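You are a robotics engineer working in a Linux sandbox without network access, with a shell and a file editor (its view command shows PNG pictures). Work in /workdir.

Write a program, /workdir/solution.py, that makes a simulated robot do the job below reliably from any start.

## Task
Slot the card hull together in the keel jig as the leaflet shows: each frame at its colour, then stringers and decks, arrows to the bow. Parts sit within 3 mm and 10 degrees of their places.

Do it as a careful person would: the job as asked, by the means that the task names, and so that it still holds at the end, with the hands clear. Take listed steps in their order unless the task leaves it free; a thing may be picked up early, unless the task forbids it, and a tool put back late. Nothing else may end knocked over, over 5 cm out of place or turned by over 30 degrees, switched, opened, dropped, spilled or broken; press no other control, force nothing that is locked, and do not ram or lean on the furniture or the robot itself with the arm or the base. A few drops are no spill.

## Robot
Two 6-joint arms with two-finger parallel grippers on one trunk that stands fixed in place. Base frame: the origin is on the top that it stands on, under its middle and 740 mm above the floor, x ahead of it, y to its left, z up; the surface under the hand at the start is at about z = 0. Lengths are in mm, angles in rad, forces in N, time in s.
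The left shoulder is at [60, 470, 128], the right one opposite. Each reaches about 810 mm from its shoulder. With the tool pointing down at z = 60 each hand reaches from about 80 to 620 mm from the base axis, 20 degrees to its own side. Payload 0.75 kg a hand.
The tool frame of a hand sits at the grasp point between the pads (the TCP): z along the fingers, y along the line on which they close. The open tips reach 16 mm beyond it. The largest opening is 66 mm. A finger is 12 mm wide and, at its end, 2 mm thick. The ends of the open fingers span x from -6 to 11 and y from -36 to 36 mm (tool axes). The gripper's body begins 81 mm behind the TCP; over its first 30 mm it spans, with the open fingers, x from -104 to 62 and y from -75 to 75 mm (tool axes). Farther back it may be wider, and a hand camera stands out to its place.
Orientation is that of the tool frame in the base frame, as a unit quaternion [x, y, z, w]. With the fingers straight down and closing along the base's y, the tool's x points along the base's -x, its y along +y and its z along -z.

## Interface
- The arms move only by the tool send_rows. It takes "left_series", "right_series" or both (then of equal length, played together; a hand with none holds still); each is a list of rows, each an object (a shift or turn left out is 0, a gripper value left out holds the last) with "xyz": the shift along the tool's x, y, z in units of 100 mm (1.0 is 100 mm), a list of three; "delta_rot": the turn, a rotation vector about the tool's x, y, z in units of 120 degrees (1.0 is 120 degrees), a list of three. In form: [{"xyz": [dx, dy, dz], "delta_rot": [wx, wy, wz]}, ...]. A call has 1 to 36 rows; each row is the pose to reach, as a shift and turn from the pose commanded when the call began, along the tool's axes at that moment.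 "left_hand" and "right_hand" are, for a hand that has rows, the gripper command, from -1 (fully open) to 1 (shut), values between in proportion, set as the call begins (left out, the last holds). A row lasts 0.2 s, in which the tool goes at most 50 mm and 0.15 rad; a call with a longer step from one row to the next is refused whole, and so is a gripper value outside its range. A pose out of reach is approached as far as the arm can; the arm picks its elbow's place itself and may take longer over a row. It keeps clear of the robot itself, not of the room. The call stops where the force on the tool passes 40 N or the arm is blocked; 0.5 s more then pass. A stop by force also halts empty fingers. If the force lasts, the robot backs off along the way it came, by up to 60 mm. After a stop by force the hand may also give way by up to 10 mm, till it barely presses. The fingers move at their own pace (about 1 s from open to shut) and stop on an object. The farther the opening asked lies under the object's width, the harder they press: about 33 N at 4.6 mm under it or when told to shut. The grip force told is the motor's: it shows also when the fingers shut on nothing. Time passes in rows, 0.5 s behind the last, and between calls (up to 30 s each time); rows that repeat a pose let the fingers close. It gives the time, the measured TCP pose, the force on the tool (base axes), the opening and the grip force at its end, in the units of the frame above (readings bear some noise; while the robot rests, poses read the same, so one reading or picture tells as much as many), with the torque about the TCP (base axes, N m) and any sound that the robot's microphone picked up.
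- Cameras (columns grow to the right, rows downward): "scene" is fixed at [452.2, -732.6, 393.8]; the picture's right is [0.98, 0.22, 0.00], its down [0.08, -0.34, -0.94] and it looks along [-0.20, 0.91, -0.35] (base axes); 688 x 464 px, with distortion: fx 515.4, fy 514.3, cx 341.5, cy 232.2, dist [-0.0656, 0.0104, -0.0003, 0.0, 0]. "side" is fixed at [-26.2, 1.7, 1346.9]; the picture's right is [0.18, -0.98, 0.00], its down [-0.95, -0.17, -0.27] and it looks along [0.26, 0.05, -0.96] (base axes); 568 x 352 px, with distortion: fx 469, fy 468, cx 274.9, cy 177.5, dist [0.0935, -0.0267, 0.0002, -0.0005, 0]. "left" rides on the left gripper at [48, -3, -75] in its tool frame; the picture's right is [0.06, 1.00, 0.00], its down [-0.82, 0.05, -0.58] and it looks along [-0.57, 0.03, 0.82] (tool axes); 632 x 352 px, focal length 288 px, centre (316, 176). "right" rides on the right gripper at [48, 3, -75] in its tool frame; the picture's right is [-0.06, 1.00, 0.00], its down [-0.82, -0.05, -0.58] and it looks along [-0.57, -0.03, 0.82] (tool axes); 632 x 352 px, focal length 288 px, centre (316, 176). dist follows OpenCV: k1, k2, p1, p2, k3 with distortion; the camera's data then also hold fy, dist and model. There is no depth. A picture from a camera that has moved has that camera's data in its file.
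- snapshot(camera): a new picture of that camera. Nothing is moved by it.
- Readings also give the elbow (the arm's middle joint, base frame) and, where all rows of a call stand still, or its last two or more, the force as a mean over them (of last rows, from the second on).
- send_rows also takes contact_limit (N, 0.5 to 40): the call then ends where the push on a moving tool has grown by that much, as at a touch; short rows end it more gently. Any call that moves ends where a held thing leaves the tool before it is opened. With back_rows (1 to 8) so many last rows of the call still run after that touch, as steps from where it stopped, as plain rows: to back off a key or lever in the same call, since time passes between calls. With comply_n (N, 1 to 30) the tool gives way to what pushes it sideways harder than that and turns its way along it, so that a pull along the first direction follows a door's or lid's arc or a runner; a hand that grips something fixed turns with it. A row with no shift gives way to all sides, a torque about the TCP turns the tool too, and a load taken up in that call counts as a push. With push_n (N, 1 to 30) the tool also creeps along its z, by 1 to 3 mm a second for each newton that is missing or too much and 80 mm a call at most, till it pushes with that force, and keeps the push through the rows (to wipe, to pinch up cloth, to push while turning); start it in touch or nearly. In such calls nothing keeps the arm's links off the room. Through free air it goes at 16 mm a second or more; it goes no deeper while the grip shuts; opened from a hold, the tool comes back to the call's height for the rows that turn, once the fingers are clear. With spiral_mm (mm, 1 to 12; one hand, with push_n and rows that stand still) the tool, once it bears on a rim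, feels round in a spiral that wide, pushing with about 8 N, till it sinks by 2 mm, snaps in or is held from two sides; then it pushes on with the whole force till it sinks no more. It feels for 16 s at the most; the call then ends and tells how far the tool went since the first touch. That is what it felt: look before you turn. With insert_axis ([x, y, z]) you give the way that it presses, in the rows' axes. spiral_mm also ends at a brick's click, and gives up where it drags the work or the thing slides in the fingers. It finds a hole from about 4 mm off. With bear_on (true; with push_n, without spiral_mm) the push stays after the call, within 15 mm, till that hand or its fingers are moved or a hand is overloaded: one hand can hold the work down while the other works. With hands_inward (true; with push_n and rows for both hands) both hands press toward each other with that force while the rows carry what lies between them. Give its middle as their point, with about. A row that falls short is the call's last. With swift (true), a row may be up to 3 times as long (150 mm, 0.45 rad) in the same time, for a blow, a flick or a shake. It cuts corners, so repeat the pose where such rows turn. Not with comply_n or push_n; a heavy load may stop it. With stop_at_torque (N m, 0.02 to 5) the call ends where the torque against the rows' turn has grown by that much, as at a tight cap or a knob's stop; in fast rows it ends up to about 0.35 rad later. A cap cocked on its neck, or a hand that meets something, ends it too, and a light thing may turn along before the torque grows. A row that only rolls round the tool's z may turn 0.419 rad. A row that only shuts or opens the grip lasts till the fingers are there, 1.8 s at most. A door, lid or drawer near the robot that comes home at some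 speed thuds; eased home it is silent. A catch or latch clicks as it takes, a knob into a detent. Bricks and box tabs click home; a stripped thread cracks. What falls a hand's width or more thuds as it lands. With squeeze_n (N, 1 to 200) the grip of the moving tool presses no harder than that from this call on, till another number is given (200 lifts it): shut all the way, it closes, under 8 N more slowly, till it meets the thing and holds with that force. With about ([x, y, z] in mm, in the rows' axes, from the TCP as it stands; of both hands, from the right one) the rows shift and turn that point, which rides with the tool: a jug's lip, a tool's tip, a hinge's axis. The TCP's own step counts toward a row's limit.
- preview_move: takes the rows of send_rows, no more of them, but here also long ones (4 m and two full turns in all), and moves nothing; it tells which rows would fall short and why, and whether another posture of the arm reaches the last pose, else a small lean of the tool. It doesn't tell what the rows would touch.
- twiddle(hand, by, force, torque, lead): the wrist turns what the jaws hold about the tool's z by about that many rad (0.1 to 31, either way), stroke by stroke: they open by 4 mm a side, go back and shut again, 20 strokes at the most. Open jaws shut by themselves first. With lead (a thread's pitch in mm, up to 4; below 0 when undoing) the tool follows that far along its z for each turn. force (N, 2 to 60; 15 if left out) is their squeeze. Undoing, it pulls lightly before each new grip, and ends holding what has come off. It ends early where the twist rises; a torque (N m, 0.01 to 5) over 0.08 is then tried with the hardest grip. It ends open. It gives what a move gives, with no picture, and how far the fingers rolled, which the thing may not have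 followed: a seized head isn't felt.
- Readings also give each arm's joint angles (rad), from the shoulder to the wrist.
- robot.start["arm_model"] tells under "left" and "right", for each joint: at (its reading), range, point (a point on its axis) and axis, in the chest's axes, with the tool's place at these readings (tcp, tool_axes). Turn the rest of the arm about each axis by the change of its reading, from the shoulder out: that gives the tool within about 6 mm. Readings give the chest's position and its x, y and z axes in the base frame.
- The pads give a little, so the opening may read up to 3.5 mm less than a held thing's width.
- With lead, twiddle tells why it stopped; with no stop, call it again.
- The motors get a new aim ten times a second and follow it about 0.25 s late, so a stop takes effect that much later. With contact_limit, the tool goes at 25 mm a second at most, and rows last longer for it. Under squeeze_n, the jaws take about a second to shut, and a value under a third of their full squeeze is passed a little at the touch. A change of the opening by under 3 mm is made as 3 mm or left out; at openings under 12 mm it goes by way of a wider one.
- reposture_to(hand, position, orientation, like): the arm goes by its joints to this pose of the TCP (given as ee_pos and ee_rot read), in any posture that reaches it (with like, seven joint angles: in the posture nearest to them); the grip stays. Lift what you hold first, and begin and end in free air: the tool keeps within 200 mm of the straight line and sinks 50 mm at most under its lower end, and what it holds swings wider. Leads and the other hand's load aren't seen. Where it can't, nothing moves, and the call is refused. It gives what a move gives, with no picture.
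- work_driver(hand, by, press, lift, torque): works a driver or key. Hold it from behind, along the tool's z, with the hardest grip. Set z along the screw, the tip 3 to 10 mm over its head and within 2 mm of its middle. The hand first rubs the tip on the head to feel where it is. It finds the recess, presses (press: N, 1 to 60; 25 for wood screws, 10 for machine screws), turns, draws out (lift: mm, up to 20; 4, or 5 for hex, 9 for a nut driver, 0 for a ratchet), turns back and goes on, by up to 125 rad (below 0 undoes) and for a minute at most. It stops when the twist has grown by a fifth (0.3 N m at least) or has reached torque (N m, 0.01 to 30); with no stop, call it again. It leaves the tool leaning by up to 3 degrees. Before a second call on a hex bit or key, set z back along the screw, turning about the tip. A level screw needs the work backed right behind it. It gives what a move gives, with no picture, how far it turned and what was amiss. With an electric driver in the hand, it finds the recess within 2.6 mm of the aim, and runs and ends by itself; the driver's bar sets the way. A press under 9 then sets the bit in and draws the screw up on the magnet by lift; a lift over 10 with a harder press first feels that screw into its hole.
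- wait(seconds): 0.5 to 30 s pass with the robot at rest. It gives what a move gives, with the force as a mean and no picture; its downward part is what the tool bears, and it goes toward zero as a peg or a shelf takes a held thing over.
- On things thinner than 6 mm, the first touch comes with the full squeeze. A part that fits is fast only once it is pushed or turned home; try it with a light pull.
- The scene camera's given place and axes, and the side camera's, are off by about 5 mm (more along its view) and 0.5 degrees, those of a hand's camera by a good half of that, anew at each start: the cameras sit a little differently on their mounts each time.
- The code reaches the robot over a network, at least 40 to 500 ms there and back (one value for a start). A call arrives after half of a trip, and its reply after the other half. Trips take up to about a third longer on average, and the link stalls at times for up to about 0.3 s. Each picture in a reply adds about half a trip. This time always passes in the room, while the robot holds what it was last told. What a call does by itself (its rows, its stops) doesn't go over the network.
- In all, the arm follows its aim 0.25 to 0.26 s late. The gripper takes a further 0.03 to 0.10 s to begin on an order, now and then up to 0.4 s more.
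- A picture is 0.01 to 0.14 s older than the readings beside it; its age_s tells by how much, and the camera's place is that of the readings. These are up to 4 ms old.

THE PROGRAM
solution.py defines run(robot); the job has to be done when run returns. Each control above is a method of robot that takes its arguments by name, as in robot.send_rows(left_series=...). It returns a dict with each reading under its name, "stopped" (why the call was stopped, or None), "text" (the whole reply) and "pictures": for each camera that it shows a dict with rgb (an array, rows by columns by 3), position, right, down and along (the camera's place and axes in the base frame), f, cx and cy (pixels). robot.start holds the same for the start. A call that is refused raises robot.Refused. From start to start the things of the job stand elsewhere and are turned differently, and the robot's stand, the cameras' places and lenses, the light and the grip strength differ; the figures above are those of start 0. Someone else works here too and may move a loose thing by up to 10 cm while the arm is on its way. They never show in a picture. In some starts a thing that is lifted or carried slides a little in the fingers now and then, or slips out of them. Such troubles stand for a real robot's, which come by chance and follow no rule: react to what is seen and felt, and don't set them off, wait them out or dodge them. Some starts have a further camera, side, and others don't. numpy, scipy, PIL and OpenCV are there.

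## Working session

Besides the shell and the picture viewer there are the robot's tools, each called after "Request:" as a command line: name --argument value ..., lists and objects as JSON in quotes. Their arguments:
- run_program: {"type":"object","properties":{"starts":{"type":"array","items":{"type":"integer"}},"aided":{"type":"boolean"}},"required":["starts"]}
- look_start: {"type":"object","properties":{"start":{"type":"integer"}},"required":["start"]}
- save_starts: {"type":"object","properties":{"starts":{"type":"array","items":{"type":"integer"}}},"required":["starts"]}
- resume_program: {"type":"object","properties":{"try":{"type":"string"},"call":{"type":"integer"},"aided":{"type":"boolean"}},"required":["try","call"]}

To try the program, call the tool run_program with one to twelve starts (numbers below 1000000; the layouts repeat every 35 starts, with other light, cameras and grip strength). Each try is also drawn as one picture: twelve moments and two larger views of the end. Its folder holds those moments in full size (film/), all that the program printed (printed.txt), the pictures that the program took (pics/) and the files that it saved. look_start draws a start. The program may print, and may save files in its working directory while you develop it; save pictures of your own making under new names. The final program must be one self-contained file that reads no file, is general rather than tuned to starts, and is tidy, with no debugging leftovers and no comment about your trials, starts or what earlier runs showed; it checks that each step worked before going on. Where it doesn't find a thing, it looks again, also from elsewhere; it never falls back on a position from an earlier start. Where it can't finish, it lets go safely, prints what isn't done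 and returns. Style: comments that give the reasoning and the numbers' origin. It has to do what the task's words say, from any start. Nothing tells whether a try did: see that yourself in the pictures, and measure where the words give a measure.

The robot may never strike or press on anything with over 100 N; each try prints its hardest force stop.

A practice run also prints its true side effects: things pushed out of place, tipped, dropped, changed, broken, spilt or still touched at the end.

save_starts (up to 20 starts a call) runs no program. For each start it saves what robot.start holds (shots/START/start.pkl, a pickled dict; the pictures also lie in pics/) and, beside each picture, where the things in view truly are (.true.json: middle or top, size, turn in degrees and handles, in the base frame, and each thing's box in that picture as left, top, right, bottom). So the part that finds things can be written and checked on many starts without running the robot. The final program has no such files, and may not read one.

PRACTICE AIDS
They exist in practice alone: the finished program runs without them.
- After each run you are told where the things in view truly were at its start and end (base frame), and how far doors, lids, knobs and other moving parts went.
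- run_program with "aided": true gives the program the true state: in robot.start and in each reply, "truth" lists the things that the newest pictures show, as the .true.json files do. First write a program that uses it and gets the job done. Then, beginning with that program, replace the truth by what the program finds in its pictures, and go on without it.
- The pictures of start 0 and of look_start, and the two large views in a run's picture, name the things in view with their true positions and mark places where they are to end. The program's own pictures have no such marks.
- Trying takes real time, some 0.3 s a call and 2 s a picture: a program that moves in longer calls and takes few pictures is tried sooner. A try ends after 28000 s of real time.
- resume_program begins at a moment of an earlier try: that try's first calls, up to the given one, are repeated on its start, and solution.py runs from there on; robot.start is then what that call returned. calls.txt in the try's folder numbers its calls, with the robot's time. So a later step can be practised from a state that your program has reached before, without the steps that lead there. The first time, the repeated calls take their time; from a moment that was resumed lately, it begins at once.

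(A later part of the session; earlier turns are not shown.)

```bash
cd /workdir; cat src/f_room.py src/g_rig.py src/h_find.py
```

```text
# ---------------------------------------------------------------- room to move

# Balls (x, y, z, radius) that hold the fingers, the body with its camera and bracket, and the wrist.
BALLS = np.array([(0, 0, -25, 45), (0, 42, -100, 42), (0, -42, -100, 42), (-70, 0, -105, 45), (45, 0, -90, 35),
                  (0, 0, -150, 45), (0, 0, -WRIST, 45)], float)
BODY = np.array(list(itertools.product((-104, -20, 62), (-75, 0, 75), (-81,))), float)  # its underside, as in the task
HULL_TOP = 74.0  # the keel's tabs in the jig
KNOB_TOP = 85.0  # the knobs of the seated decks: nothing on the bench is higher
WALL = 558.0     # the wall along the bench's left end, where the table meets it in the pictures


def between(a, b, step=22.0, rounds=0):
    """Poses from a (left out) straight to b; rounds adds whole turns about the vertical."""
    yaw = heading(b @ inv(a)) + 360 * rounds
    lean = rotation_vector((turn(z=-yaw) @ b @ inv(a))[:3, :3])
    count = int(np.ceil(max(norm(b[:3, 3] - a[:3, 3]) / step, np.hypot(np.radians(yaw), norm(lean)) / 0.1, 1)))
    return [pose(turn(z=yaw * t)[:3, :3] @ rotation(lean * t) @ a[:3, :3], a[:3, 3] + (b - a)[:3, 3] * t)
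            for t in np.arange(1, count + 1) / count]


def raised(m, by):
    return shift(z=by) @ m


def rocked(tool, x, y, roll):
    """The tool turned about its wrist and rolled about itself, in degrees: the big joints stay."""
    wrist = carry(tool, (0, 0, -WRIST))
    return shift(*wrist) @ turn(x, y) @ shift(*-wrist) @ tool @ turn(z=roll)


def balls(hand, tool, q):
    """The whole arm as balls on the bench."""
    _, shoulder, elbow = carry(hand.world.base()[0], hand.chain.forward(q)[1][:3])
    links = np.vstack([np.linspace(shoulder, elbow, 5), np.linspace(elbow, carry(tool, (0, 0, -WRIST)), 6)[1:-1]])
    return np.vstack([np.c_[carry(tool, BALLS[:, :3]), BALLS[:, 3]], np.c_[links, np.full(len(links), 45)]])


def balls_of(part, place):
    """A part as a row of balls along its y."""
    low, high = part.shape.corners.min(0), part.shape.corners.max(0)
    middles = np.linspace(low, high, 9) * (0, 1, 0) + (low + high) / 2 * (1, 0, 1)
    return np.c_[carry(place, middles), np.full(9, np.hypot(*(high - low)[::2]) / 2)]


def apart(a, b):
    return np.min(norm(a[:, None, :3] - b[:, :3], axis=2) - a[:, None, 3] - b[:, 3])


def off_wall(balls):
    return np.min(WALL - balls[:, 1] - balls[:, 3])


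def aloft(hand, tool, by):
    """The tool raised. Where that would swing the elbow back to the wall, it goes away from the foot too."""
    out = (tool[:3, 3] - carry(hand.world.base()[0], hand.chain.points[0])) * (1, 1, 0)
    for slant in (0, 0.4, 0.8, 1.2):
        high = shift(*by * (UP + slant * out / norm(out))) @ tool
        # Farther out than 350 the upper arm leans forward.
        if norm(out) > 350 or (q := hand.joints(high)) is None or off_wall(balls(hand, high, q)) > 45:
            break
    return high


def clearance(hand, tool, q, others=()):
    """The least gap from an arm to the bench's things, the wall, the mast, its own foot and other balls."""
    own, base, body = balls(hand, tool, q), hand.world.base()[0], carry(tool, BODY)
    # The hull with 25 to spare all round. Elsewhere the hands only come low over cheeks, 24 high at most.
    over_hull = (np.abs(body[:, :2] - KEEL_SEAT[:2, 3]) < (71, 235)).all(1)
    # The leaflet stands from x = 160 and leans back by 30 degrees; it is 400 wide.
    leaflet = np.maximum((own[:, :3] - (160, 0, 0)) @ (-0.866, 0, 0.5), np.abs(own[:, 1]) - 200) - own[:, 3]
    gaps = [np.min(body[:, 2] - np.where(over_hull, HULL_TOP, 24)) + 10, leaflet.min() + 10, off_wall(own)]
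    # The robot's own guard, asked by previews, keeps the body's two wings 30 farther off the foot than the rest.
    foot = np.where((BALLS[:, 1] != 0) & (own[:len(BALLS), 2] < 200), 85, 55)
    for axis, radius in ((base[:2, 3], 25), (carry(base, hand.chain.points[0])[:2], foot)):
        gaps.append(np.min(norm(own[:len(BALLS), :2] - axis, axis=1) - BALLS[:, 3] - radius))
    return min(gaps + [apart(own, other) for other in others])


def ease(hand, tools, others=()):
    """How well an arm can take all these poses: 1 is ample, 0 not at all."""
    room = air = bend = 1.0
    for tool in tools:
        q = hand.joints(tool)
        if q is None:
            return 0.0
        # 0.36 rad to the stops and 55 mm of air are all that is of use; a fifth or so is the least.
        room = min(room, hand.chain.room(q) / 0.3 - 0.2)
        air = min(air, (clearance(hand, tool, q, others) - 15) / 40)
        # The straighter the elbow, the more force its friction reads as: under 0.8 rad, up to the 40 N stop.
        bend = min(bend, (q[2] - 0.3) / 0.6)
        if min(room, air, bend) < 0.05:
            return 0.0
    return np.sqrt(room * air) * bend**2


def trace(hand, tools, q):
    """The joints along some poses, on from q; None if the arm can't follow them."""
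    path = []
    for tool in tools:
        q = hand.joints(tool, q)
        if q is None or hand.chain.room(q) < 0:
            return None
        path.append(q)
    return path


def route(hand, goal, others):
    """A joint path at height to the goal: straight if that is clear, else by a point on the arm's own side."""
    start, end = hand.tool, hand.joints(goal)
    if end is None:
        return None
    need = min(15, clearance(hand, start, hand.q, others) - 3, clearance(hand, goal, end, others) - 3)
    height = max(start[2, 3], goal[2, 3])
    stops = [carry(hand.world.base()[0], (x, y * hand.side, height + z))
             for z in (0, 60) for x, y in ((260, 180), (320, 260), (240, 80), (300, 380))]
    for stop, rounds in itertools.product([None] + stops, (0, 1, -1)):
        tools = between(start, goal, rounds=rounds)
        if stop is not None:
            half = pose(tools[len(tools) // 2][:3, :3], stop)
            tools = between(start, half) + between(half, goal)
        path = trace(hand, tools, hand.q)
        if path and all(clearance(hand, tool, q, others) >= need for tool, q in zip(tools, path)):
            return path
    return None


def grip(point, facing, lean):
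    """The tool with its tips at a point, its camera looking along facing and its fingers leaning that way."""
    axes = (turn(z=facing) @ turn(y=-lean))[:3, :3] @ DOWN
    return pose(axes, point - axes @ TIP)


def gaze(hand, point, facing, distance, height):
    """The tool with its camera at that distance and height from a point, which shows over the fingers."""
    lean = np.degrees(np.arctan2(distance, height)) - 28  # the camera looks 35 degrees off the fingers
    axes = grip(np.zeros(3), facing, lean)[:3, :3]
    return pose(axes, point + carry(turn(z=facing), (-distance, 0, height)) - axes @ hand.mount[:3, 3])


# ---------------------------------------------------------------- the robot

class Trouble(Exception):
    """A step didn't work."""


class Rig:
    """The robot's calls, with the world kept up to date."""

    def __init__(self, robot):
        self.robot, self.world = robot, World()
        self.hands = self.world.hands = [Hand(self.world, name, robot.start) for name in ('left', 'right')]

    def other(self, hand):
        return self.hands[hand is self.hands[0]]

    def rest_of(self, hand):
        """The other arm and its load, as something to keep clear of."""
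        other = self.other(hand)
        return [balls(other, other.tool, other.q)] + [balls_of(p, p.place) for p in self.world.parts if p.holder is other]

    def call(self, control, **arguments):
        try:
            reply = getattr(self.robot, control)(**arguments)
        except self.robot.Refused as refusal:
            raise Trouble(f'the robot refused a call: {refusal}') from refusal
        for hand in self.hands:
            hand.take(reply)
        return reply

    def anchor(self, hand):
        """Rows count from the commanded pose, which isn't read. This sets it without moving the hand."""
        aim = hand.commands([hand.q])[0][0]
        try:
            self.call('reposture_to', hand=hand.name, position=aim[:3, 3].tolist(),
                      orientation=quaternion(aim[:3, :3]).tolist(), like=np.insert(hand.q, 2, 0).tolist())
        except Trouble:
            aim = hand.read
        hand.sent = aim

    def follow(self, hand, path, opening=None, squeeze=200, step=35.0, free=True):
        """Takes the joints along a path. free tells that the hand touches nothing on the way.

        A joint that turns back has its command jump across its band. Done in one row, that would make it
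        overshoot by up to 7 mm, so the jump is spread over rows that are little longer than the path's.
        """
        if hand.sent is None:
            self.anchor(hand)
        aims, led = hand.commands(path)
        aims = [m for a, b in zip([hand.sent] + aims, aims) for m in between(a, b, 1.3 * step)]
        jaws = {} if opening is None else {hand.name + '_hand': float(np.clip(1 - opening / 33, -1, 1)), 'squeeze_n': squeeze}
        for first in range(0, len(aims), 36):
            steps = [inv(hand.sent) @ aim for aim in aims[first:first + 36]]
            rows = [dict(xyz=(m[:3, 3] / 100).tolist(), delta_rot=(np.degrees(rotation_vector(m[:3, :3])) / 120).tolist())
                    for m in steps]
            reply = self.call('send_rows', **{hand.name + '_series': rows}, **jaws)
            if reply['stopped'] or 'out of reach' in reply['text']:
                hand.sent = None
                raise Trouble(f'the {hand.name} arm stopped: {reply["stopped"] or "out of reach"}')
            hand.sent = hand.sent @ steps[-1]
        if free:  # each call has a scatter of its own, so only a fifth of a miss is put down to the joints
            hand.lag += 0.2 * led * np.clip(hand.q - path[-1], -0.01, 0.01)

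    def go(self, hand, *goals, step=22.0, **how):
        """Moves straight from goal to goal."""
        tools = [m for a, b in zip((hand.tool,) + goals, goals) for m in between(a, b, step)]
        path = trace(hand, tools, hand.q)
        if path is None:
            raise Trouble(f'the {hand.name} arm does not reach')
        self.follow(hand, path + path[-1:], step=step, **how)

    def travel(self, hand, goal, **how):
        path = route(hand, goal, self.rest_of(hand))
        if path is None:
            raise Trouble(f'the {hand.name} arm finds no way')
        self.follow(hand, path + path[-1:], **how)

    def jaws(self, hand, opening, squeeze=200):
        """Opens or shuts the fingers, which take up to 1.4 s, while the arm stays."""
        self.follow(hand, [hand.q] * 6, opening, squeeze, free=False)

    def view(self, hand):
        picture = Picture(self.robot.snapshot(camera=hand.name)['pictures'][hand.name])
        hand.take_picture(picture)
        for each in self.hands:
            each.age()
        return picture, hand

    def look(self, hand):
        """Takes a picture with a hand's camera into the filter."""
        view = self.view(hand)
        if not self.world.see([view]):
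            raise Trouble(f'the {hand.name} camera does not make out the bench')
        return view

    def take_stand(self, hand, stands, others=()):
        """Takes an empty hand to the first of some poses that suits the arm and is clear of the others."""
        others = self.rest_of(hand) + list(others)
        for least, tool in itertools.product((0.75, 0.4, 0.15), stands):
            if tool[2, 3] > KNOB_TOP + 28 and ease(hand, [tool], others) > least:
                if path := route(hand, tool, self.rest_of(hand)):
                    return self.follow(hand, path, 66)
        raise Trouble(f'the {hand.name} arm finds no place to look from')

    def stand_by(self, hand, point, facings, others=()):
        """Has a hand watch a point from the side, from as near as may be to one of the facings."""
        views = sorted(itertools.product(facings, (0, 20, -20, 40, -40), (190, 230, 280, 340, 420), (120, 170)),
                       key=lambda view: abs(view[1]) / 90 + view[2] / 300 + view[3] / 600)
        self.take_stand(hand, [gaze(hand, point, facing + off, *rest) for facing, off, *rest in views], others)

    def overlook(self, hand, point, height, facings=range(-180, 180, 45)):
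        """Has a hand look down on a point. It turns as little as it can."""
        now = heading(hand.tool @ pose(DOWN))
        stands = [gaze(hand, point, facing, height * slant, height) for slant in (0.35, 0.7, 0, 1.1)
                  for facing in sorted(facings, key=lambda facing: abs((facing - now + 180) % 360 - 180))]
        if min(apart(balls(hand, stands[0], hand.q), other) for other in self.rest_of(hand)) < 60:
            self.withdraw(self.other(hand))
        self.take_stand(hand, stands)

    def withdraw(self, hand):
        """Takes an empty hand up and to its own side."""
        point = carry(self.world.base()[0], (260, 300 * hand.side, 200))
        self.take_stand(hand, [grip(point, facing * hand.side, 0) for facing in (-45, 0, -90)])


# ---------------------------------------------------------------- finding parts by colour

def tinted(picture, drawing):
    """The picture's hues, less the light's and the camera's cast, as the bench's known paints show it."""
    known = np.isin(drawing.paints, ('mat', 'wood'))[drawing.face]
    if known.sum() < 500:
        return picture.hues
    return picture.hues - np.median(picture.hues[known] - drawing.hues[drawing.face[known]], 0).astype(np.float32)


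def unlike(hues, paint, shades=(1, 0.7)):
    """The squared distance of hues from a paint in the likeliest shade. Strong colours scatter more."""
    wanted = hues_of(np.outer(shades, PAINT[paint]))
    scatter = np.r_[0.45, np.full(2, 0.06 + 0.11 * norm(wanted[0, 1:]))].astype(np.float32)
    return np.min([np.sum(((hues - shaded) / scatter) ** 2, -1) for shaded in wanted], 0)


def rack_colours(world, views, frames):
    """The frames' colours along the rack, from pictures of it: each colour is given out once."""
    shapes, seen = [frame_shape(colour) for colour in ('red', 'blue')], [[] for _ in RACK_SLOTS]
    for picture, viewer in views:
        # What a slot shows with the narrowest frames in the rack as well as with the widest is its own frame.
        drawings = [world.draw(picture, viewer, [(shape, slot) for slot in RACK_SLOTS], frames) for shape in shapes]
        hues = tinted(picture, drawings[1])
        for k, pixels in enumerate(seen):
            own = np.all([drawing.owner[drawing.face] == k for drawing in drawings], 0)
            pixels.append(hues[cv2.erode(own.astype(np.uint8), np.ones((3, 3))) > 0])
    seen = [np.vstack(pixels) for pixels in seen]
    if min(map(len, seen)) < 20:
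        return None
    costs = [[np.log1p(unlike(pixels, colour, (1, 0.7, 0.5, 0.35))).mean() for colour in FRAMES] for pixels in seen]
    return [list(FRAMES)[k] for k in linear_sum_assignment(costs)[1]]


def probes(shape, random):
    """Points on a part's upper faces with the paint that each should show, and points round the part.

    Each paint gets as many points as it has area, within 12 to 60, so that a knob counts too.
    """
    upper = [k for k, normal in enumerate(shape.normals) if normal[2] > 0.9]
    flat = random.uniform(shape.corners[:, :2].min(0) - 9, shape.corners[:, :2].max(0) + 9, (1500, 2))
    depth = np.array([[cv2.pointPolygonTest(shape.faces[k][:, :2].astype(np.float32), tuple(p), True) for p in flat]
                      for k in upper])
    on = {}
    for i, k in enumerate(upper):
        if shape.paints[k] not in ('none', 'ink'):
            bare = flat[(depth[i] > 0.7) & (depth[i + 1:] < -2).all(0)]
            on[shape.paints[k]] = np.insert(bare[:max(12, min(60, len(bare) // 10))], 2, shape.faces[k][0, 2], 1)
    return on, np.insert(flat[(depth[0] < -2) & (depth[0] > -9)][:60], 2, shape.faces[upper[0]][0, 2], 1)


def spot(world, picture, viewer, part, rest, within):
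    """The likeliest pose of a part that is the right way up at the height rest, and its score from 0 to 1.

    within(points) tells which places on the bench come into question.
    """
    random, camera = world.random, viewer.camera()[0]
    on, around = probes(part.shape, random)
    drawing = world.draw(picture, viewer, without=[part])
    hues, hidden = tinted(picture, drawing), drawing.owner[drawing.face] > 0
    hidden[[0, -1]] = hidden[:, [0, -1]] = True
    likes = [np.where(hidden, 0, np.exp(-0.25 * unlike(hues, paint))).astype(np.float32) for paint in on]
    # The main paint must not go on round the part; where that can't be seen, it counts half.
    tests = list(zip(likes, on.values())) + [(np.where(hidden, 0.5, 1 - likes[0]).astype(np.float32), around)]
    inside = tests[0][1]
    rows, columns = np.nonzero(likes[0] > 0.4)
    rays = np.c_[(np.c_[columns, rows] - picture.centre) / picture.focal, np.ones(len(rows))] @ camera[:3, :3].T
    spots = camera[:3, 3] + rays * ((rest + inside[0, 2] - camera[2, 3]) / np.minimum(rays[:, 2], -1e-3))[:, None]
    spots = np.unique(np.round(spots[within(spots)] / 3), axis=0) @ (3, 3j, 0)  # the plane as complex numbers
    if len(spots) < 20:
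        return None, 0.0

    def share(layer, points):
        flat = at[:, None] + np.exp(1j * yaw)[:, None] * (points @ (1, 1j, 0))
        laid = np.dstack([flat.real, flat.imag, np.broadcast_to(rest + points[:, 2], flat.shape)])
        return sample(layer, picture.pixels(carry(inv(camera), laid))).mean(1)

    # Each first guess lays some point of the part on a pixel of its paint, turned any way. The best breed.
    yaw = random.uniform(-np.pi, np.pi, 6000)
    at = random.choice(spots, len(yaw)) - np.exp(1j * yaw) * random.choice(inside @ (1, 1j, 0), len(yaw))
    for size in (8, 6, 4, 3, 2, 1.5, 1, 0):
        shares = [share(*test) for test in tests]
        score = (shares[0] + shares[-1] - 1) * (0.5 + 0.5 * shares[-2])
        best = np.tile(np.argsort(-score)[:80], 12)
        noise = random.normal(size=(3, len(best))) * size * (np.arange(len(best)) >= 80)
        at, yaw = at[best] + noise[0] + 1j * noise[1], yaw[best] + noise[2] / np.abs(inside[:, :2]).max()
    return shift(at[0].real, at[0].imag, rest) @ turn(z=np.degrees(yaw[0])), score.max()


def arrow_contrast(world, view, deck, yaw):
    """How much darker than the deck beside it a picture is where the arrow is, were the deck turned by yaw.

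    The arrow gives 0.6 to 1.5 and bare card under 0.15. None if that place doesn't show.
    """
    (picture, viewer), drawing = view, world.draw(*view)
    points = np.array([(x, deck.keys[0, 1] + y, 4) for x in (0, -7, 7) for y in (10, 11.5)])
    pixels = picture.pixels(carry(inv(viewer.camera()[0]) @ deck.place @ deck.spun(yaw), points))
    columns, rows = np.round(pixels).astype(int).T
    if (pixels < 1).any() or (pixels > picture.size - 2).any():
        return None
    faces = drawing.face[rows, columns]
    if (drawing.owner[faces] != world.bodies().index(deck)).any() or (drawing.paints[faces] == 'block').any():
        return None
    light = np.log(sample(picture.smooth, pixels[None])[0].max(1) + 10).reshape(3, 2).mean(1)
    return light[1:].min() - light[0]
```

```bash
cd /workdir; cat src/i_parts.py
```

```text
# ---------------------------------------------------------------- the parts

SNUG = spread((0.3, 0.3, 0.1), (1, 1, 1))  # how a part stands in its slot in the rack
LOOSE = spread((4, 4, 0.3), (0.2, 0.2, 3))  # how well spot() tells the pose of a part that lies flat
ASKEW = spread(6, (8, 8, 4))                # and of one that has fallen, and may lean on something
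LEVELS = (0, 22, 70)                        # what that may land on: the table, the rack, the hull


class Part(Body):
    """A part with what the hands must know of it.

    seat     its place in the keel's axes
    entry    the height over the seat at which it first meets something
    throats  the heights at which a mouth ends in its slot: there it can catch
    keys     the points that have to be in line for it to go in
    widths   what the fingers hold, by the axis along which they close
    grips    the tool's poses in its axes, each with a merit from 0 to 1
    """
    squeeze = 200         # the most that the fingers may press, in N: no limit on card held by its faces
    sways = (2, 3, 4, 4)  # how far it is rocked where it catches, try by try
    leeway = (3, 3)       # how far it may be off its seat in x and y: the task's measure
    facings = (90, -90)   # the directions from which the other hand best watches it go in
    spare_grips = ()      # those that are only good for moving it to a shelf

    def __init__(self, world, name, shape, seat, entry, throats, keys, widths, grips):
        super().__init__(world, name, shape)
        self.seat, self.entry, self.throats, self.keys = seat, entry, throats, np.array(keys, float)
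        self.widths, self.grips = widths, grips
        self.across = min(widths)  # the axis along which it is held
        self.rest = 0.0            # the height of what it lies on; None if it has fallen
        self.hint = None           # where it was last made out, while its place isn't known
        self.source = None         # where it was last taken from
        self.shelf = None          # where it is to be set down for the other arm
        world.parts.append(self)

    @property
    def hand(self):
        return self.holder if isinstance(self.holder, Hand) else None

    @property
    def width(self):
        return self.widths[self.across]

    @property
    def span(self):
        """The width from corner to corner."""
        return norm(list(self.widths.values()))

    def lose(self):
        self.hint, self.anchor, self.holder = self.place, None, None

    def pass_to(self, holder, doubt):
        """Leaves it where it is, but has it go with another holder from now on."""
        place, self.holder = self.place, holder
        self.put(inv(holder.locate()[0]) @ place if holder else place, doubt)

    def sliding(self, slack):
        """The doubt of a part between the pads: they keep it square, but in their plane it can slide."""
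        square = np.arange(3) == self.across
        return spread(np.where(square, 0.3, slack), np.where(square, slack, 0.5))

    def spun(self, yaw):
        """The turn about the vertical between its keys, in its own axes."""
        middle = shift(*self.keys.mean(0))
        return middle @ turn(z=yaw) @ inv(middle)

    def shelves(self):
        """The places where one arm can set it down for the other."""
        return []


def grips(points, facings, leans, best_lean):
    return [(grip(np.array(point, float), facing, lean), 1 - abs(lean - best_lean) / 100 - abs(point[1]) / 400)
            for point in points for facing in facings for lean in leans]


class Keel(Part):
    """The keel is taken between two slots, and low down, so that it can't swing."""
    facings = (45, -45)

    def __init__(self, world):
        super().__init__(world, 'keel', keel_shape(), np.eye(4), 18, [13.5], [(0, -205, 0), (0, 174, 0)], {0: 4},
                         grips([(0, y, 32) for y in range(-86, 125, 42)], (90, -90), range(0, 31, 10), 0))


class Frame(Part):
    """A frame is taken 10 deep and beside its middle, where the tips don't meet the keel and its tabs."""

    def __init__(self, world, colour):
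        super().__init__(world, colour + ' frame', frame_shape(colour), shift(0, STATIONS[colour], 2), 50, [42, 22],
                         [(0, 0, 0), (0, 0, 24)], {1: 4}, grips([(-13, 0, 40)], (0,), range(15, 36, 5), 20))

    def shelves(self):
        """The rack's empty slots."""
        taken = [part.place[:2, 3] for part in self.world.parts if part.anchor is not None]
        return [slot for slot in RACK_SLOTS if norm(taken - slot[:2, 3], axis=1).min() > 30]


class Stringer(Part):
    """A stringer is taken between two frames."""
    # Lengthwise only the end frames stop it, 2.5 off its seat, and they turn away if it pushes them.
    # So it has to be set by eye, and is started afresh rather than rocked.
    leeway = (3, 1.8)
    sways = (0, 0, 0, 1.5, 0, 0, 2)
    facings = (30, -30)

    def __init__(self, world, name, x):
        super().__init__(world, name + ' stringer', stringer_shape(), shift(x, -44, 36), 16, [12],
                         [(0, -140, 0), (0, 140, 0)], {0: 4},
                         grips([(0, y, 8) for y in range(-84, 85, 42)], (90, -90), range(0, 31, 10), 0))

    def stress(self, points):
        """Only its short ends tell where it is lengthwise, so they count as much as the long edges."""
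        return np.where(np.abs(points[:, 1]) > 139.5, 5.0, 1.0)


class Deck(Part):
    """A deck is taken by its knob, across the keel: then the camera sees one of its slots."""
    # That squeezes it in its own plane, where it bears some 20 N but buckles under the full 33.
    squeeze = 14
    # The tabs have no lead across the keel, and a deck that rubs on them drags the hull along in the
    # jig's play. So a fresh start does more than rocking, and that has to be wide.
    sways = (0, 0, 0, 5, 0, 0, 6)

    def __init__(self, world, name):
        _, _, slots, y = DECKS[name]
        knob, leans = [(0, np.mean(slots), 8.5)], range(-30, 31, 10)
        super().__init__(world, name + ' deck', deck_shape(name), shift(0, y, 52), 8, [8], [(0, s, 0) for s in slots],
                         {0: 24, 1: 18}, grips(knob, (90, -90), leans, 0))
        # Close to an arm's foot the gripper may only have room lengthwise, or over the knob's corners.
        self.spare_grips = [(grasp, merit - (0.7 if facing % 90 else 0.5)) for facing in range(0, 360, 15)
                            if facing % 180 != 90 for grasp, merit in grips(knob, [facing], leans, 0)]

    def shelves(self):
        """The tops of the emptied rack's cheeks, 22 high, straight ahead of the robot."""
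        ahead = carry(self.world.base()[0], (350, 0, 0))[1]
        return [shift(0, y, 22) @ turn(z=yaw) for y in (ahead, ahead + 40, ahead - 40) if abs(y) < 130
                for yaw in (0, 180, 90, -90)]
```

```bash
cd /workdir; cat src/j_job.py
```

```text
# ---------------------------------------------------------------- the job

# Points to look down on, in the base frame, that between them show all of the table that the arms reach.
SURVEY = [(x, y * side) for side in (1, -1) for x, y in ((370, 330), (140, 260), (170, 60), (330, 480), (480, 200))]


def gap(part, goal):
    """How far the part's key points are beside those of a goal, and how far over them."""
    miss = carry(part.place, part.keys) - carry(goal, part.keys)
    return norm(miss[:, :2], axis=1).max(), miss[:, 2].max()


def on_table(points):
    """Which points lie where a part of this kit can be: another kit has the table from y = -420 on."""
    return (np.abs(points[:, :2] - (-100, 100)) < (380, 530)).all(1)


class Job(Rig):
    def __init__(self, robot):
        super().__init__(robot)
        self.keel = Keel(self.world)
        self.frames = [Frame(self.world, colour) for colour in FRAMES]
        self.stringers = [Stringer(self.world, 'far', 22), Stringer(self.world, 'near', -22)]
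        self.decks = [Deck(self.world, name) for name in DECKS]
        self.parts = self.world.parts  # in the leaflet's order
        self.failures = []             # the poses of the tool at which an arm did not get on

    def seat(self, part, height=0.0):
        """Where a part belongs, or its way there at some height.

        The keel comes in from the bow, where its raked stem has room: the stern stop leaves it only 0.6.
        """
        if part is self.keel:
            return shift(0, np.clip(height / 4, 0, 4), height) @ KEEL_SEAT
        return raised(self.keel.place @ part.seat, height)

    def seated(self, part, slack=0.0):
        """A part that has caught stands at least 4 too high; the pictures tell heights to about 0.5."""
        if part.anchor is None or self.keel.anchor is None:
            return False
        miss = carry(part.place, part.keys) - carry(self.seat(part), part.keys)
        beside = norm(miss[:, :2] / np.add(part.leeway, slack), axis=1)
        return beside.max() < 1 and miss[:, 2].max() < 1.8 + max(slack, 0)

    def ceiling(self):
        """The height for what is carried. On the way the arm sags by up to 7, and a slip adds up to 15."""
        return 25 + (KNOB_TOP if self.decks[0].holder is self.keel else HULL_TOP)

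    def carried(self, hand, place, grasp):
        """The tool that holds a part by a grasp over a place, at the height for carrying."""
        return aloft(hand, place @ grasp, self.ceiling() - place[2, 3])

    def stations(self, hand, places, grasp):
        """The poses of the tool in its work at some places: down there, just clear, and carrying."""
        for place in places:
            yield from (place @ grasp, raised(place @ grasp, 25))
            yield self.carried(hand, place, grasp)

    def nearest(self, point):
        return self.hands[bool(carry(inv(self.world.base()[0]), point)[1] < 0)]

    # ------------------------------------------------------------ finding things

    def begin(self):
        """Finds the cameras' mounts, the bench, and what stands in the rack and the rests."""
        world, pictures = self.world, {name: Picture(data) for name, data in self.robot.start['pictures'].items()}
        for hand in self.hands:
            hand.mount = mount_from_fingers(pictures[hand.name], hand.mount, hand.opening)
        self.keel.put(KEEL_REST, spread((0.3, 3, 0.1), (0.1, 1, 0.1)))
        shapes = [frame.shape for frame in self.frames]
        for frame, slot in zip(self.frames, RACK_SLOTS):  # as yet they only hide what is behind them
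            frame.shape = Shape().screen(frame_shape('blue').corners).done()
            frame.put(slot, SNUG)
        world.see([(pictures['scene'], FixedCamera(world, pictures['scene']))], far=True)
        views = [(pictures[hand.name], hand) for hand in self.hands]
        for height in (200, 280, None):
            colours = all([world.see([view], far=True) for view in views]) and rack_colours(world, views, self.frames)
            if colours or not height:
                break
            for hand in self.hands:
                self.stand_by(hand, np.array([0, 80 * hand.side, height - 120]), [-45 * hand.side])
            views = [self.view(hand) for hand in self.hands]
        for frame, shape in zip(self.frames, shapes):
            frame.shape, frame.anchor = shape, None
        if not colours:
            raise Trouble('the cameras do not make out the rack')
        for colour, frame in zip(FRAMES, self.frames):
            frame.put(RACK_SLOTS[colours.index(colour)], SNUG)
        for stringer, rest in zip(self.stringers, STRINGER_RESTS):
            stringer.put(rest, spread((0.3, 5, 0.1), (0.1, 1, 0.1)))
        for part in [self.keel] + self.frames + self.stringers:
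            part.rest = part.place[2, 3]

    def make_out(self, view, part, within=on_table):
        """Seeks a loose part in a picture: its colour tells where, its outline and its arrow which way round."""
        rests, doubt = (LEVELS, ASKEW) if part.rest is None else ([part.rest], LOOSE)
        spots = [spot(self.world, *view, part, rest, within) for rest in rests]
        spins = [part.spun(yaw) for yaw in (0, 180, 90, -90)] + [turn(z=180)]
        guesses = [(place @ spin, doubt) for place, score in spots if score > 0.15 for spin in spins]
        # A deck taken for another, or the wrong way round, has up to half of its edges borne out.
        if self.world.seek([view], part, guesses, least=0.6, enough=1):
            self.heed_arrow([view], part)
            return True
        place, score = max(spots, key=lambda found: found[1])
        part.hint = place if score > 0.45 else part.hint
        return False

    def heed_arrow(self, views, part):
        """Turns a deck's model round if its arrow shows at the other end, and tells if it did.

        The middle deck's outline is the same both ways to within 1 mm.
        """
        if part not in self.decks:
            return False
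        ahead, behind = ([c for view in views if (c := arrow_contrast(self.world, view, part, yaw)) is not None]
                         for yaw in (0, 180))
        if max(behind, default=0) < max(0.3, 2 * max(ahead, default=0)):
            return False
        part.put(part.own() @ part.spun(180), spread(0.5, 0.5))
        return True

    def inspect(self, part):
        """Looks closely where a part was last made out, and takes its pose if it is there or near by."""
        for height in (220, 300, 220):
            if part.anchor is not None:
                part.lose()
            middle = part.hint[:3, 3]
            hand = self.nearest(middle)
            self.overlook(hand, middle, height)
            # Someone may have moved it by 100 mm; a deck's own half-length comes on top.
            found = self.make_out(self.look(hand), part, lambda points: on_table(points) & (norm(points - middle, axis=1) < 170))
            if found and height == 220 and norm(part.place[:2, 3] - middle[:2]) < 50:
                return True
        if part.anchor is None:
            part.hint = None
        return found

    def locate(self, part):
        """Finds a loose part: where it was last made out, else all over the table, from two heights."""
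        if part.anchor is not None:
            part.lose()
        base, last = self.world.base()[0], part.hint
        points = [carry(base, (x, y, 0)) for x, y in SURVEY]
        if last is not None:
            if self.inspect(part):
                return
            points.sort(key=lambda point: norm(point - last[:3, 3]))
        for height, point in itertools.product((340, 260), points):
            hand = self.nearest(point)
            self.overlook(hand, point, height)
            view = self.look(hand)
            for each in self.parts:
                if each.anchor is None and (each is part or each in self.decks):
                    self.make_out(view, each)
            if (part.anchor is not None or part.hint is not None) and self.inspect(part):
                return
        raise Trouble(f'the {part.name} is nowhere to be seen')

    def watch(self, hand, part):
        """Finds a held part with both cameras at once. It may have slid in the fingers at any time."""
        guesses = [(part.own(), part.sliding(slack)) for slack in (2, 4, 8, 8)]
        if not self.seek_at_hull(hand, part, guesses, carry(inv(part.own()), TIP)):
            raise Trouble(f'the cameras do not make out the {part.name} in the hand')

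    def seek_at_hull(self, hand, part, guesses, about=(0, 0, 0)):
        """Finds a part, and the hull with it: that rolls by a degree or two in the jig, and its parts in it."""
        views = [self.view(self.other(hand)), self.view(hand)]
        if part is self.keel:
            return self.world.seek(views, part, guesses, about)
        self.keel.loosen(spread((0.1, 0.2, 0.03), (0.01, 0.5, 0.02)))
        for rider in self.parts:
            if rider.holder is self.keel:
                rider.loosen(spread(0.05, 0.2))
        found = self.world.seek(views, part, guesses, about, also=[self.keel])
        if found and part.hand is None:
            self.heed_arrow(views, part)
        return found

    # ------------------------------------------------------------ planning

    def plan(self, part, places, grasps):
        """The hand and the grasp that best suit all the places, and how well: 2 at best, 0 if none does."""
        options = []
        for hand, (grasp, merit) in itertools.product(self.hands, grasps):
            room = ease(hand, self.stations(hand, places, grasp))
            merit = room + merit if room else 0.0
            for place, (arm, tool) in itertools.product(places, self.failures):
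                if arm is hand and norm(difference(tool, place @ grasp) / spread(20, 15)) < 1:
                    merit /= 2
            options.append((merit, hand, grasp))
        return max(options, key=lambda option: option[0])

    def choose(self, part):
        """The hand and the grasp for a part, and the shelf if it is clearly better to hand it over."""
        merit, *choice = *self.plan(part, [part.place, self.seat(part)], part.grips), None
        if merit < 1.55 and part.shelves():
            handy = sorted([*part.grips, *part.spare_grips], key=lambda one: -self.plan(part, [part.place], [one])[0])
            for shelf in part.shelves():
                first, hand, grasp = self.plan(part, [part.place, shelf], handy[:20])
                second = self.plan(part, [shelf, self.seat(part)], part.grips)[0] if 0.85 * first > merit else 0
                if 0.85 * min(first, second) > merit:
                    merit, choice = 0.85 * min(first, second), (hand, grasp, shelf)
        if not merit:
            raise Trouble(f'no arm reaches the {part.name} and its place')
        return choice

    def clear_the_way(self, hand, part, grasp, places, anyway=False):
        """Has the other hand watch the last of some places, from where it is clear of this hand's work there."""
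        other, taken = self.other(hand), []
        for tool in self.stations(hand, places, grasp):
            q = hand.joints(tool)
            taken += [balls(hand, tool, hand.q if q is None else q), balls_of(part, tool @ inv(grasp))]
        if anyway or clearance(other, other.tool, other.q, taken) < 30:
            # Only its ends tell where a long part is lengthwise, so the nearer one must show well.
            end = max(carry(places[-1], part.keys), key=lambda point: point[1] * other.side)
            self.stand_by(other, 0.2 * places[-1][:3, 3] + 0.8 * end + (0, 0, 30), part.facings, taken)

    # ------------------------------------------------------------ handling

    def bring(self, hand, part, goal, **how):
        self.go(hand, goal @ inv(part.own()), **how)

    def confirm(self, hand, part, slack):
        """Makes sure with the hand's own camera that a part is still where it was."""
        doubts = spread((slack, slack, 0.3), (0.5, 0.5, slack / 3)), spread(3 * slack, slack)
        views = [self.view(hand)]
        if not self.world.shows(*views[0], part):  # the next look, from closer by, will tell
            self.world.see(views)
        elif not self.world.seek(views, part, [(part.own(), doubt) for doubt in doubts]):
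            part.lose()
            raise Trouble(f'the {part.name} is not where it was')
        elif self.heed_arrow(views, part):
            raise Trouble(f'the {part.name} lies the other way round')

    def reach_down(self, hand, part, grasp, height, **how):
        try:
            self.go(hand, raised(part.place @ grasp, height), **how)
        except Trouble:
            self.failures.append((hand, part.place @ grasp))
            raise

    def pick(self, hand, part, grasp):
        part.across = int(np.abs(grasp[:3, 1]).argmax())
        self.travel(hand, aloft(hand, part.place @ grasp, self.ceiling() - carry(part.place @ grasp, TIP)[2]), opening=66)
        self.confirm(hand, part, 3)
        self.reach_down(hand, part, grasp, 25, step=12, opening=max(part.widths.values()) + 18)
        self.confirm(hand, part, 1)
        self.reach_down(hand, part, grasp, 0, step=8)
        self.look(hand)
        if self.world.support(part, unseen=1.0) < 0.25:
            part.lose()
            raise Trouble(f'the {part.name} is not between the fingers')
        for _ in range(3):
            miss = inv(part.place @ grasp) @ hand.tool
            if abs(miss[1, 3]) < 1.2 and norm(miss[:3, 3]) < 2:
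                break
            self.reach_down(hand, part, grasp, 0, step=4)
        part.source, held = part.place, inv(hand.tool) @ part.place
        self.jaws(hand, 0, part.squeeze)
        if not self.holds(hand, part):
            part.lose()
            raise Trouble(f'the fingers did not close on the {part.name}')
        if hand.opening < part.width + 1:  # the pads have set it square; in their plane it stays as it was
            normal = held[:3, part.across] * np.sign(held[1, part.across])
            held = shift(*TIP) @ pose(rotation(np.cross(normal, (0, 1, 0)))) @ shift(*-TIP) @ held
        held[1, 3] -= carry(held @ grasp, TIP)[1]
        part.holder = hand
        part.put(held, part.sliding(0.5), carry(inv(held), TIP))
        self.go(hand, raised(hand.tool, 25), step=8, free=False)
        self.rise(hand)

    @staticmethod
    def holds(hand, part):
        """The pads give, so the opening reads about 1.3 under the width; empty fingers read 0."""
        return part.width - 3 < hand.opening < part.span + 2

    def rise(self, hand):
        """Takes a hand up till it and its load are over all that is on the bench."""
        lowest = min([carry(hand.tool, TIP)[2] - 10] + [carry(part.place, part.shape.corners)[:, 2].min()
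                                                        for part in self.parts if part.holder is hand])
        if lowest < self.ceiling() - 5:
            self.go(hand, aloft(hand, hand.tool, self.ceiling() - lowest), step=14)

    def feel_in(self, hand, part, height, sway):
        """Takes a caught part off its edge and brings it down again with the wrist rocking by some mm."""
        caught = gap(part, self.seat(part))[1]
        reach = np.degrees(sway / 240)  # the part is 240 from the wrist
        goals = [self.seat(part, caught + 2) @ inv(part.own())]
        for k in range(28):
            # It bears on with 4 mm at most. Three rates that don't divide each other visit all offsets.
            goal = self.seat(part, max(height, caught + max(1 - k / 2, -4))) @ inv(part.own())
            x, y, roll = reach * min(1, (k + 4) / 18) * np.sin(np.multiply((0.55, 0.8, 1.3), k))
            goals.append(rocked(goal, x, y, roll))
        self.go(hand, *goals, goal, free=False)

    def lower(self, hand, part, height, sway, aim):
        """Takes a held part down the line of its seat, and tells if it got to that height over it."""
        for caught in (False, True) if sway else (False,):
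            if caught:
                self.feel_in(hand, part, height, sway)
            self.bring(hand, part, aim @ self.seat(part, height), step=4, free=False)
            # In free air the arm ends within 2 of its goal.
            if gap(part, self.seat(part))[1] < max(height + 3.5, 1.8):
                return True
        return False

    def set_in(self, hand, part):
        over, aim = part.entry + 5, np.eye(4)
        for sway in part.sways:
            self.bring(hand, part, self.seat(part, over), step=6, free=False)
            self.watch(hand, part)
            if gap(part, self.seat(part, over))[0] > 1.5:
                self.bring(hand, part, self.seat(part, over), step=4)
            # The arm gives 1 mm to 2 N. So no step ends more than 7 beyond a throat, nor 2 beyond the seat.
            for height in [throat - 7 for throat in part.throats] + [-2]:
                if not self.lower(hand, part, height, sway, aim):
                    break
            self.watch(hand, part)
            if self.seated(part, slack=-0.6):
                return
            if not sway:  # about half of a miss comes again on the same way down
                miss = np.mean(carry(part.place, part.keys) - carry(self.seat(part), part.keys), 0)
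                aim = shift(*np.clip(aim[:2, 3] - miss[:2] / 2, -1.2, 1.2))
        if not self.seated(part):
            raise Trouble(f'the {part.name} does not go in')

    def let_go(self, hand, part, onto=None):
        part.pass_to(onto, spread(1, 1.5))
        self.jaws(hand, hand.opening + 13)
        self.go(hand, raised(hand.tool, 15), step=8)
        self.rise(hand)
        if not self.seek_at_hull(hand, part, [(part.own(), spread(slack, slack)) for slack in (1, 3)]):
            raise Trouble(f'the {part.name} is not where it was let go')

    def set_down(self, hand, part, place):
        """Sets a part down on a flat place or in a rest. Their cheeks are 18 high at most and guide it."""
        self.bring(hand, part, raised(place, 23), step=12)
        attempt_to(self.watch, hand, part)
        self.bring(hand, part, raised(place, 20), step=4)
        self.bring(hand, part, raised(place, -1.5), step=4, free=False)
        if gap(part, place)[1] > 4:
            raise Trouble(f'the {part.name} does not come to rest')
        part.rest = place[2, 3]
        self.let_go(hand, part)

    def fit_in(self, part):
        """Takes a part from wherever it is to its seat, or as far as a shelf."""
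        if part.hand is None:
            if part.anchor is None or (part in self.decks and part.holder is None):
                self.locate(part)
            hand, grasp, part.shelf = self.choose(part)
            self.clear_the_way(hand, part, grasp, [part.place, self.bound_for(part)])
            self.pick(hand, part, grasp)
        hand, grasp, goal = part.hand, inv(part.own()), self.bound_for(part)
        self.travel(hand, self.carried(hand, goal, grasp))
        self.clear_the_way(hand, part, grasp, [goal], anyway=True)
        if part.shelf is None:
            self.watch(hand, part)
            self.set_in(hand, part)
            self.let_go(hand, part, None if part is self.keel else self.keel)
        else:
            self.set_down(hand, part, goal)

    def bound_for(self, part):
        return self.seat(part) if part.shelf is None else part.shelf

    def recover(self, part):
        """Notes if the part is lost, and takes the hands up."""
        if part.hand and not self.holds(part.hand, part):
            part.lose()
            part.rest = None
        for hand in self.hands:
            if part.holder is not hand and hand.opening < part.span + 6:
                self.jaws(hand, part.span + 10)
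            self.rise(hand)

    def put_back(self, part):
        """Sets a part that is still held down where it was taken from."""
        hand, grasp = part.hand, inv(part.own())
        self.failures.append((hand, self.bound_for(part) @ grasp))
        self.rise(hand)
        attempt_to(self.clear_the_way, hand, part, grasp, [part.place, part.source], True)
        self.travel(hand, self.carried(hand, part.source, grasp))
        self.set_down(hand, part, part.source)

    def see_to(self, part):
        """Goes on till a part is in its seat. After two failures with one grasp it is taken anew."""
        failed = False
        for _ in range(10):
            if part.hand is None and self.seated(part):
                return
            again, failed = failed and part.hand, not attempt_to(self.fit_in, part)
            if failed:
                attempt_to(self.recover, part)
                if again and part.hand and not attempt_to(self.put_back, part):
                    attempt_to(self.recover, part)
        if part.hand or not self.seated(part):
            raise Trouble(f'the {part.name} cannot be put in its place')

    def review(self, parts):
        """Looks at some parts from both ends of the hull, as setting in one may have pushed another."""
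        for hand in self.hands:
            self.stand_by(hand, carry(self.keel.place, (0, 100 * hand.side - 30, 60)), [-30 * hand.side])
        views = [self.view(hand) for hand in self.hands]
        for part in parts:
            if not self.world.seek(views, part, [(part.own(), spread(by, by)) for by in (1.5, 4)], also=[self.keel]):
                print(f'The {part.name} does not show well in the hull.')

    def astray(self, parts):
        """Those that are clearly not in place: the review sees them from farther off than the work did."""
        return [part for part in parts if part.hand or not self.seated(part, slack=0.7)]

    def build(self):
        self.begin()
        for part in [self.keel] + self.frames:
            self.see_to(part)
        for stage in (self.stringers, self.decks):
            for _ in range(4):
                for part in self.astray(stage):
                    self.see_to(part)
                attempt_to(self.review, stage)
                if not self.astray(stage):
                    break

    def finish(self):
        """Empties and clears the hands, whatever came before, and tells how the job stands."""
        for part, _ in itertools.product(self.parts, range(3)):
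            if part.hand:
                attempt_to(self.put_back, part)
        for step, hand in itertools.product((self.rise, self.withdraw), self.hands):
            if all(part.hand is not hand for part in self.parts):  # the fingers open on the way
                attempt_to(step, hand)
        missing = ', '.join(part.name for part in self.astray(self.parts))
        print(f'Not in place: {missing}.' if missing else 'The hull is built.')


def attempt_to(step, *arguments):
    """Tells if a step worked, and prints why if it didn't."""
    try:
        step(*arguments)
    except Trouble as trouble:
        print(f'A step failed: {trouble}.')
        return False
    return True


def run(robot):
    job = Job(robot)
    attempt_to(job.build)
    job.finish()
```

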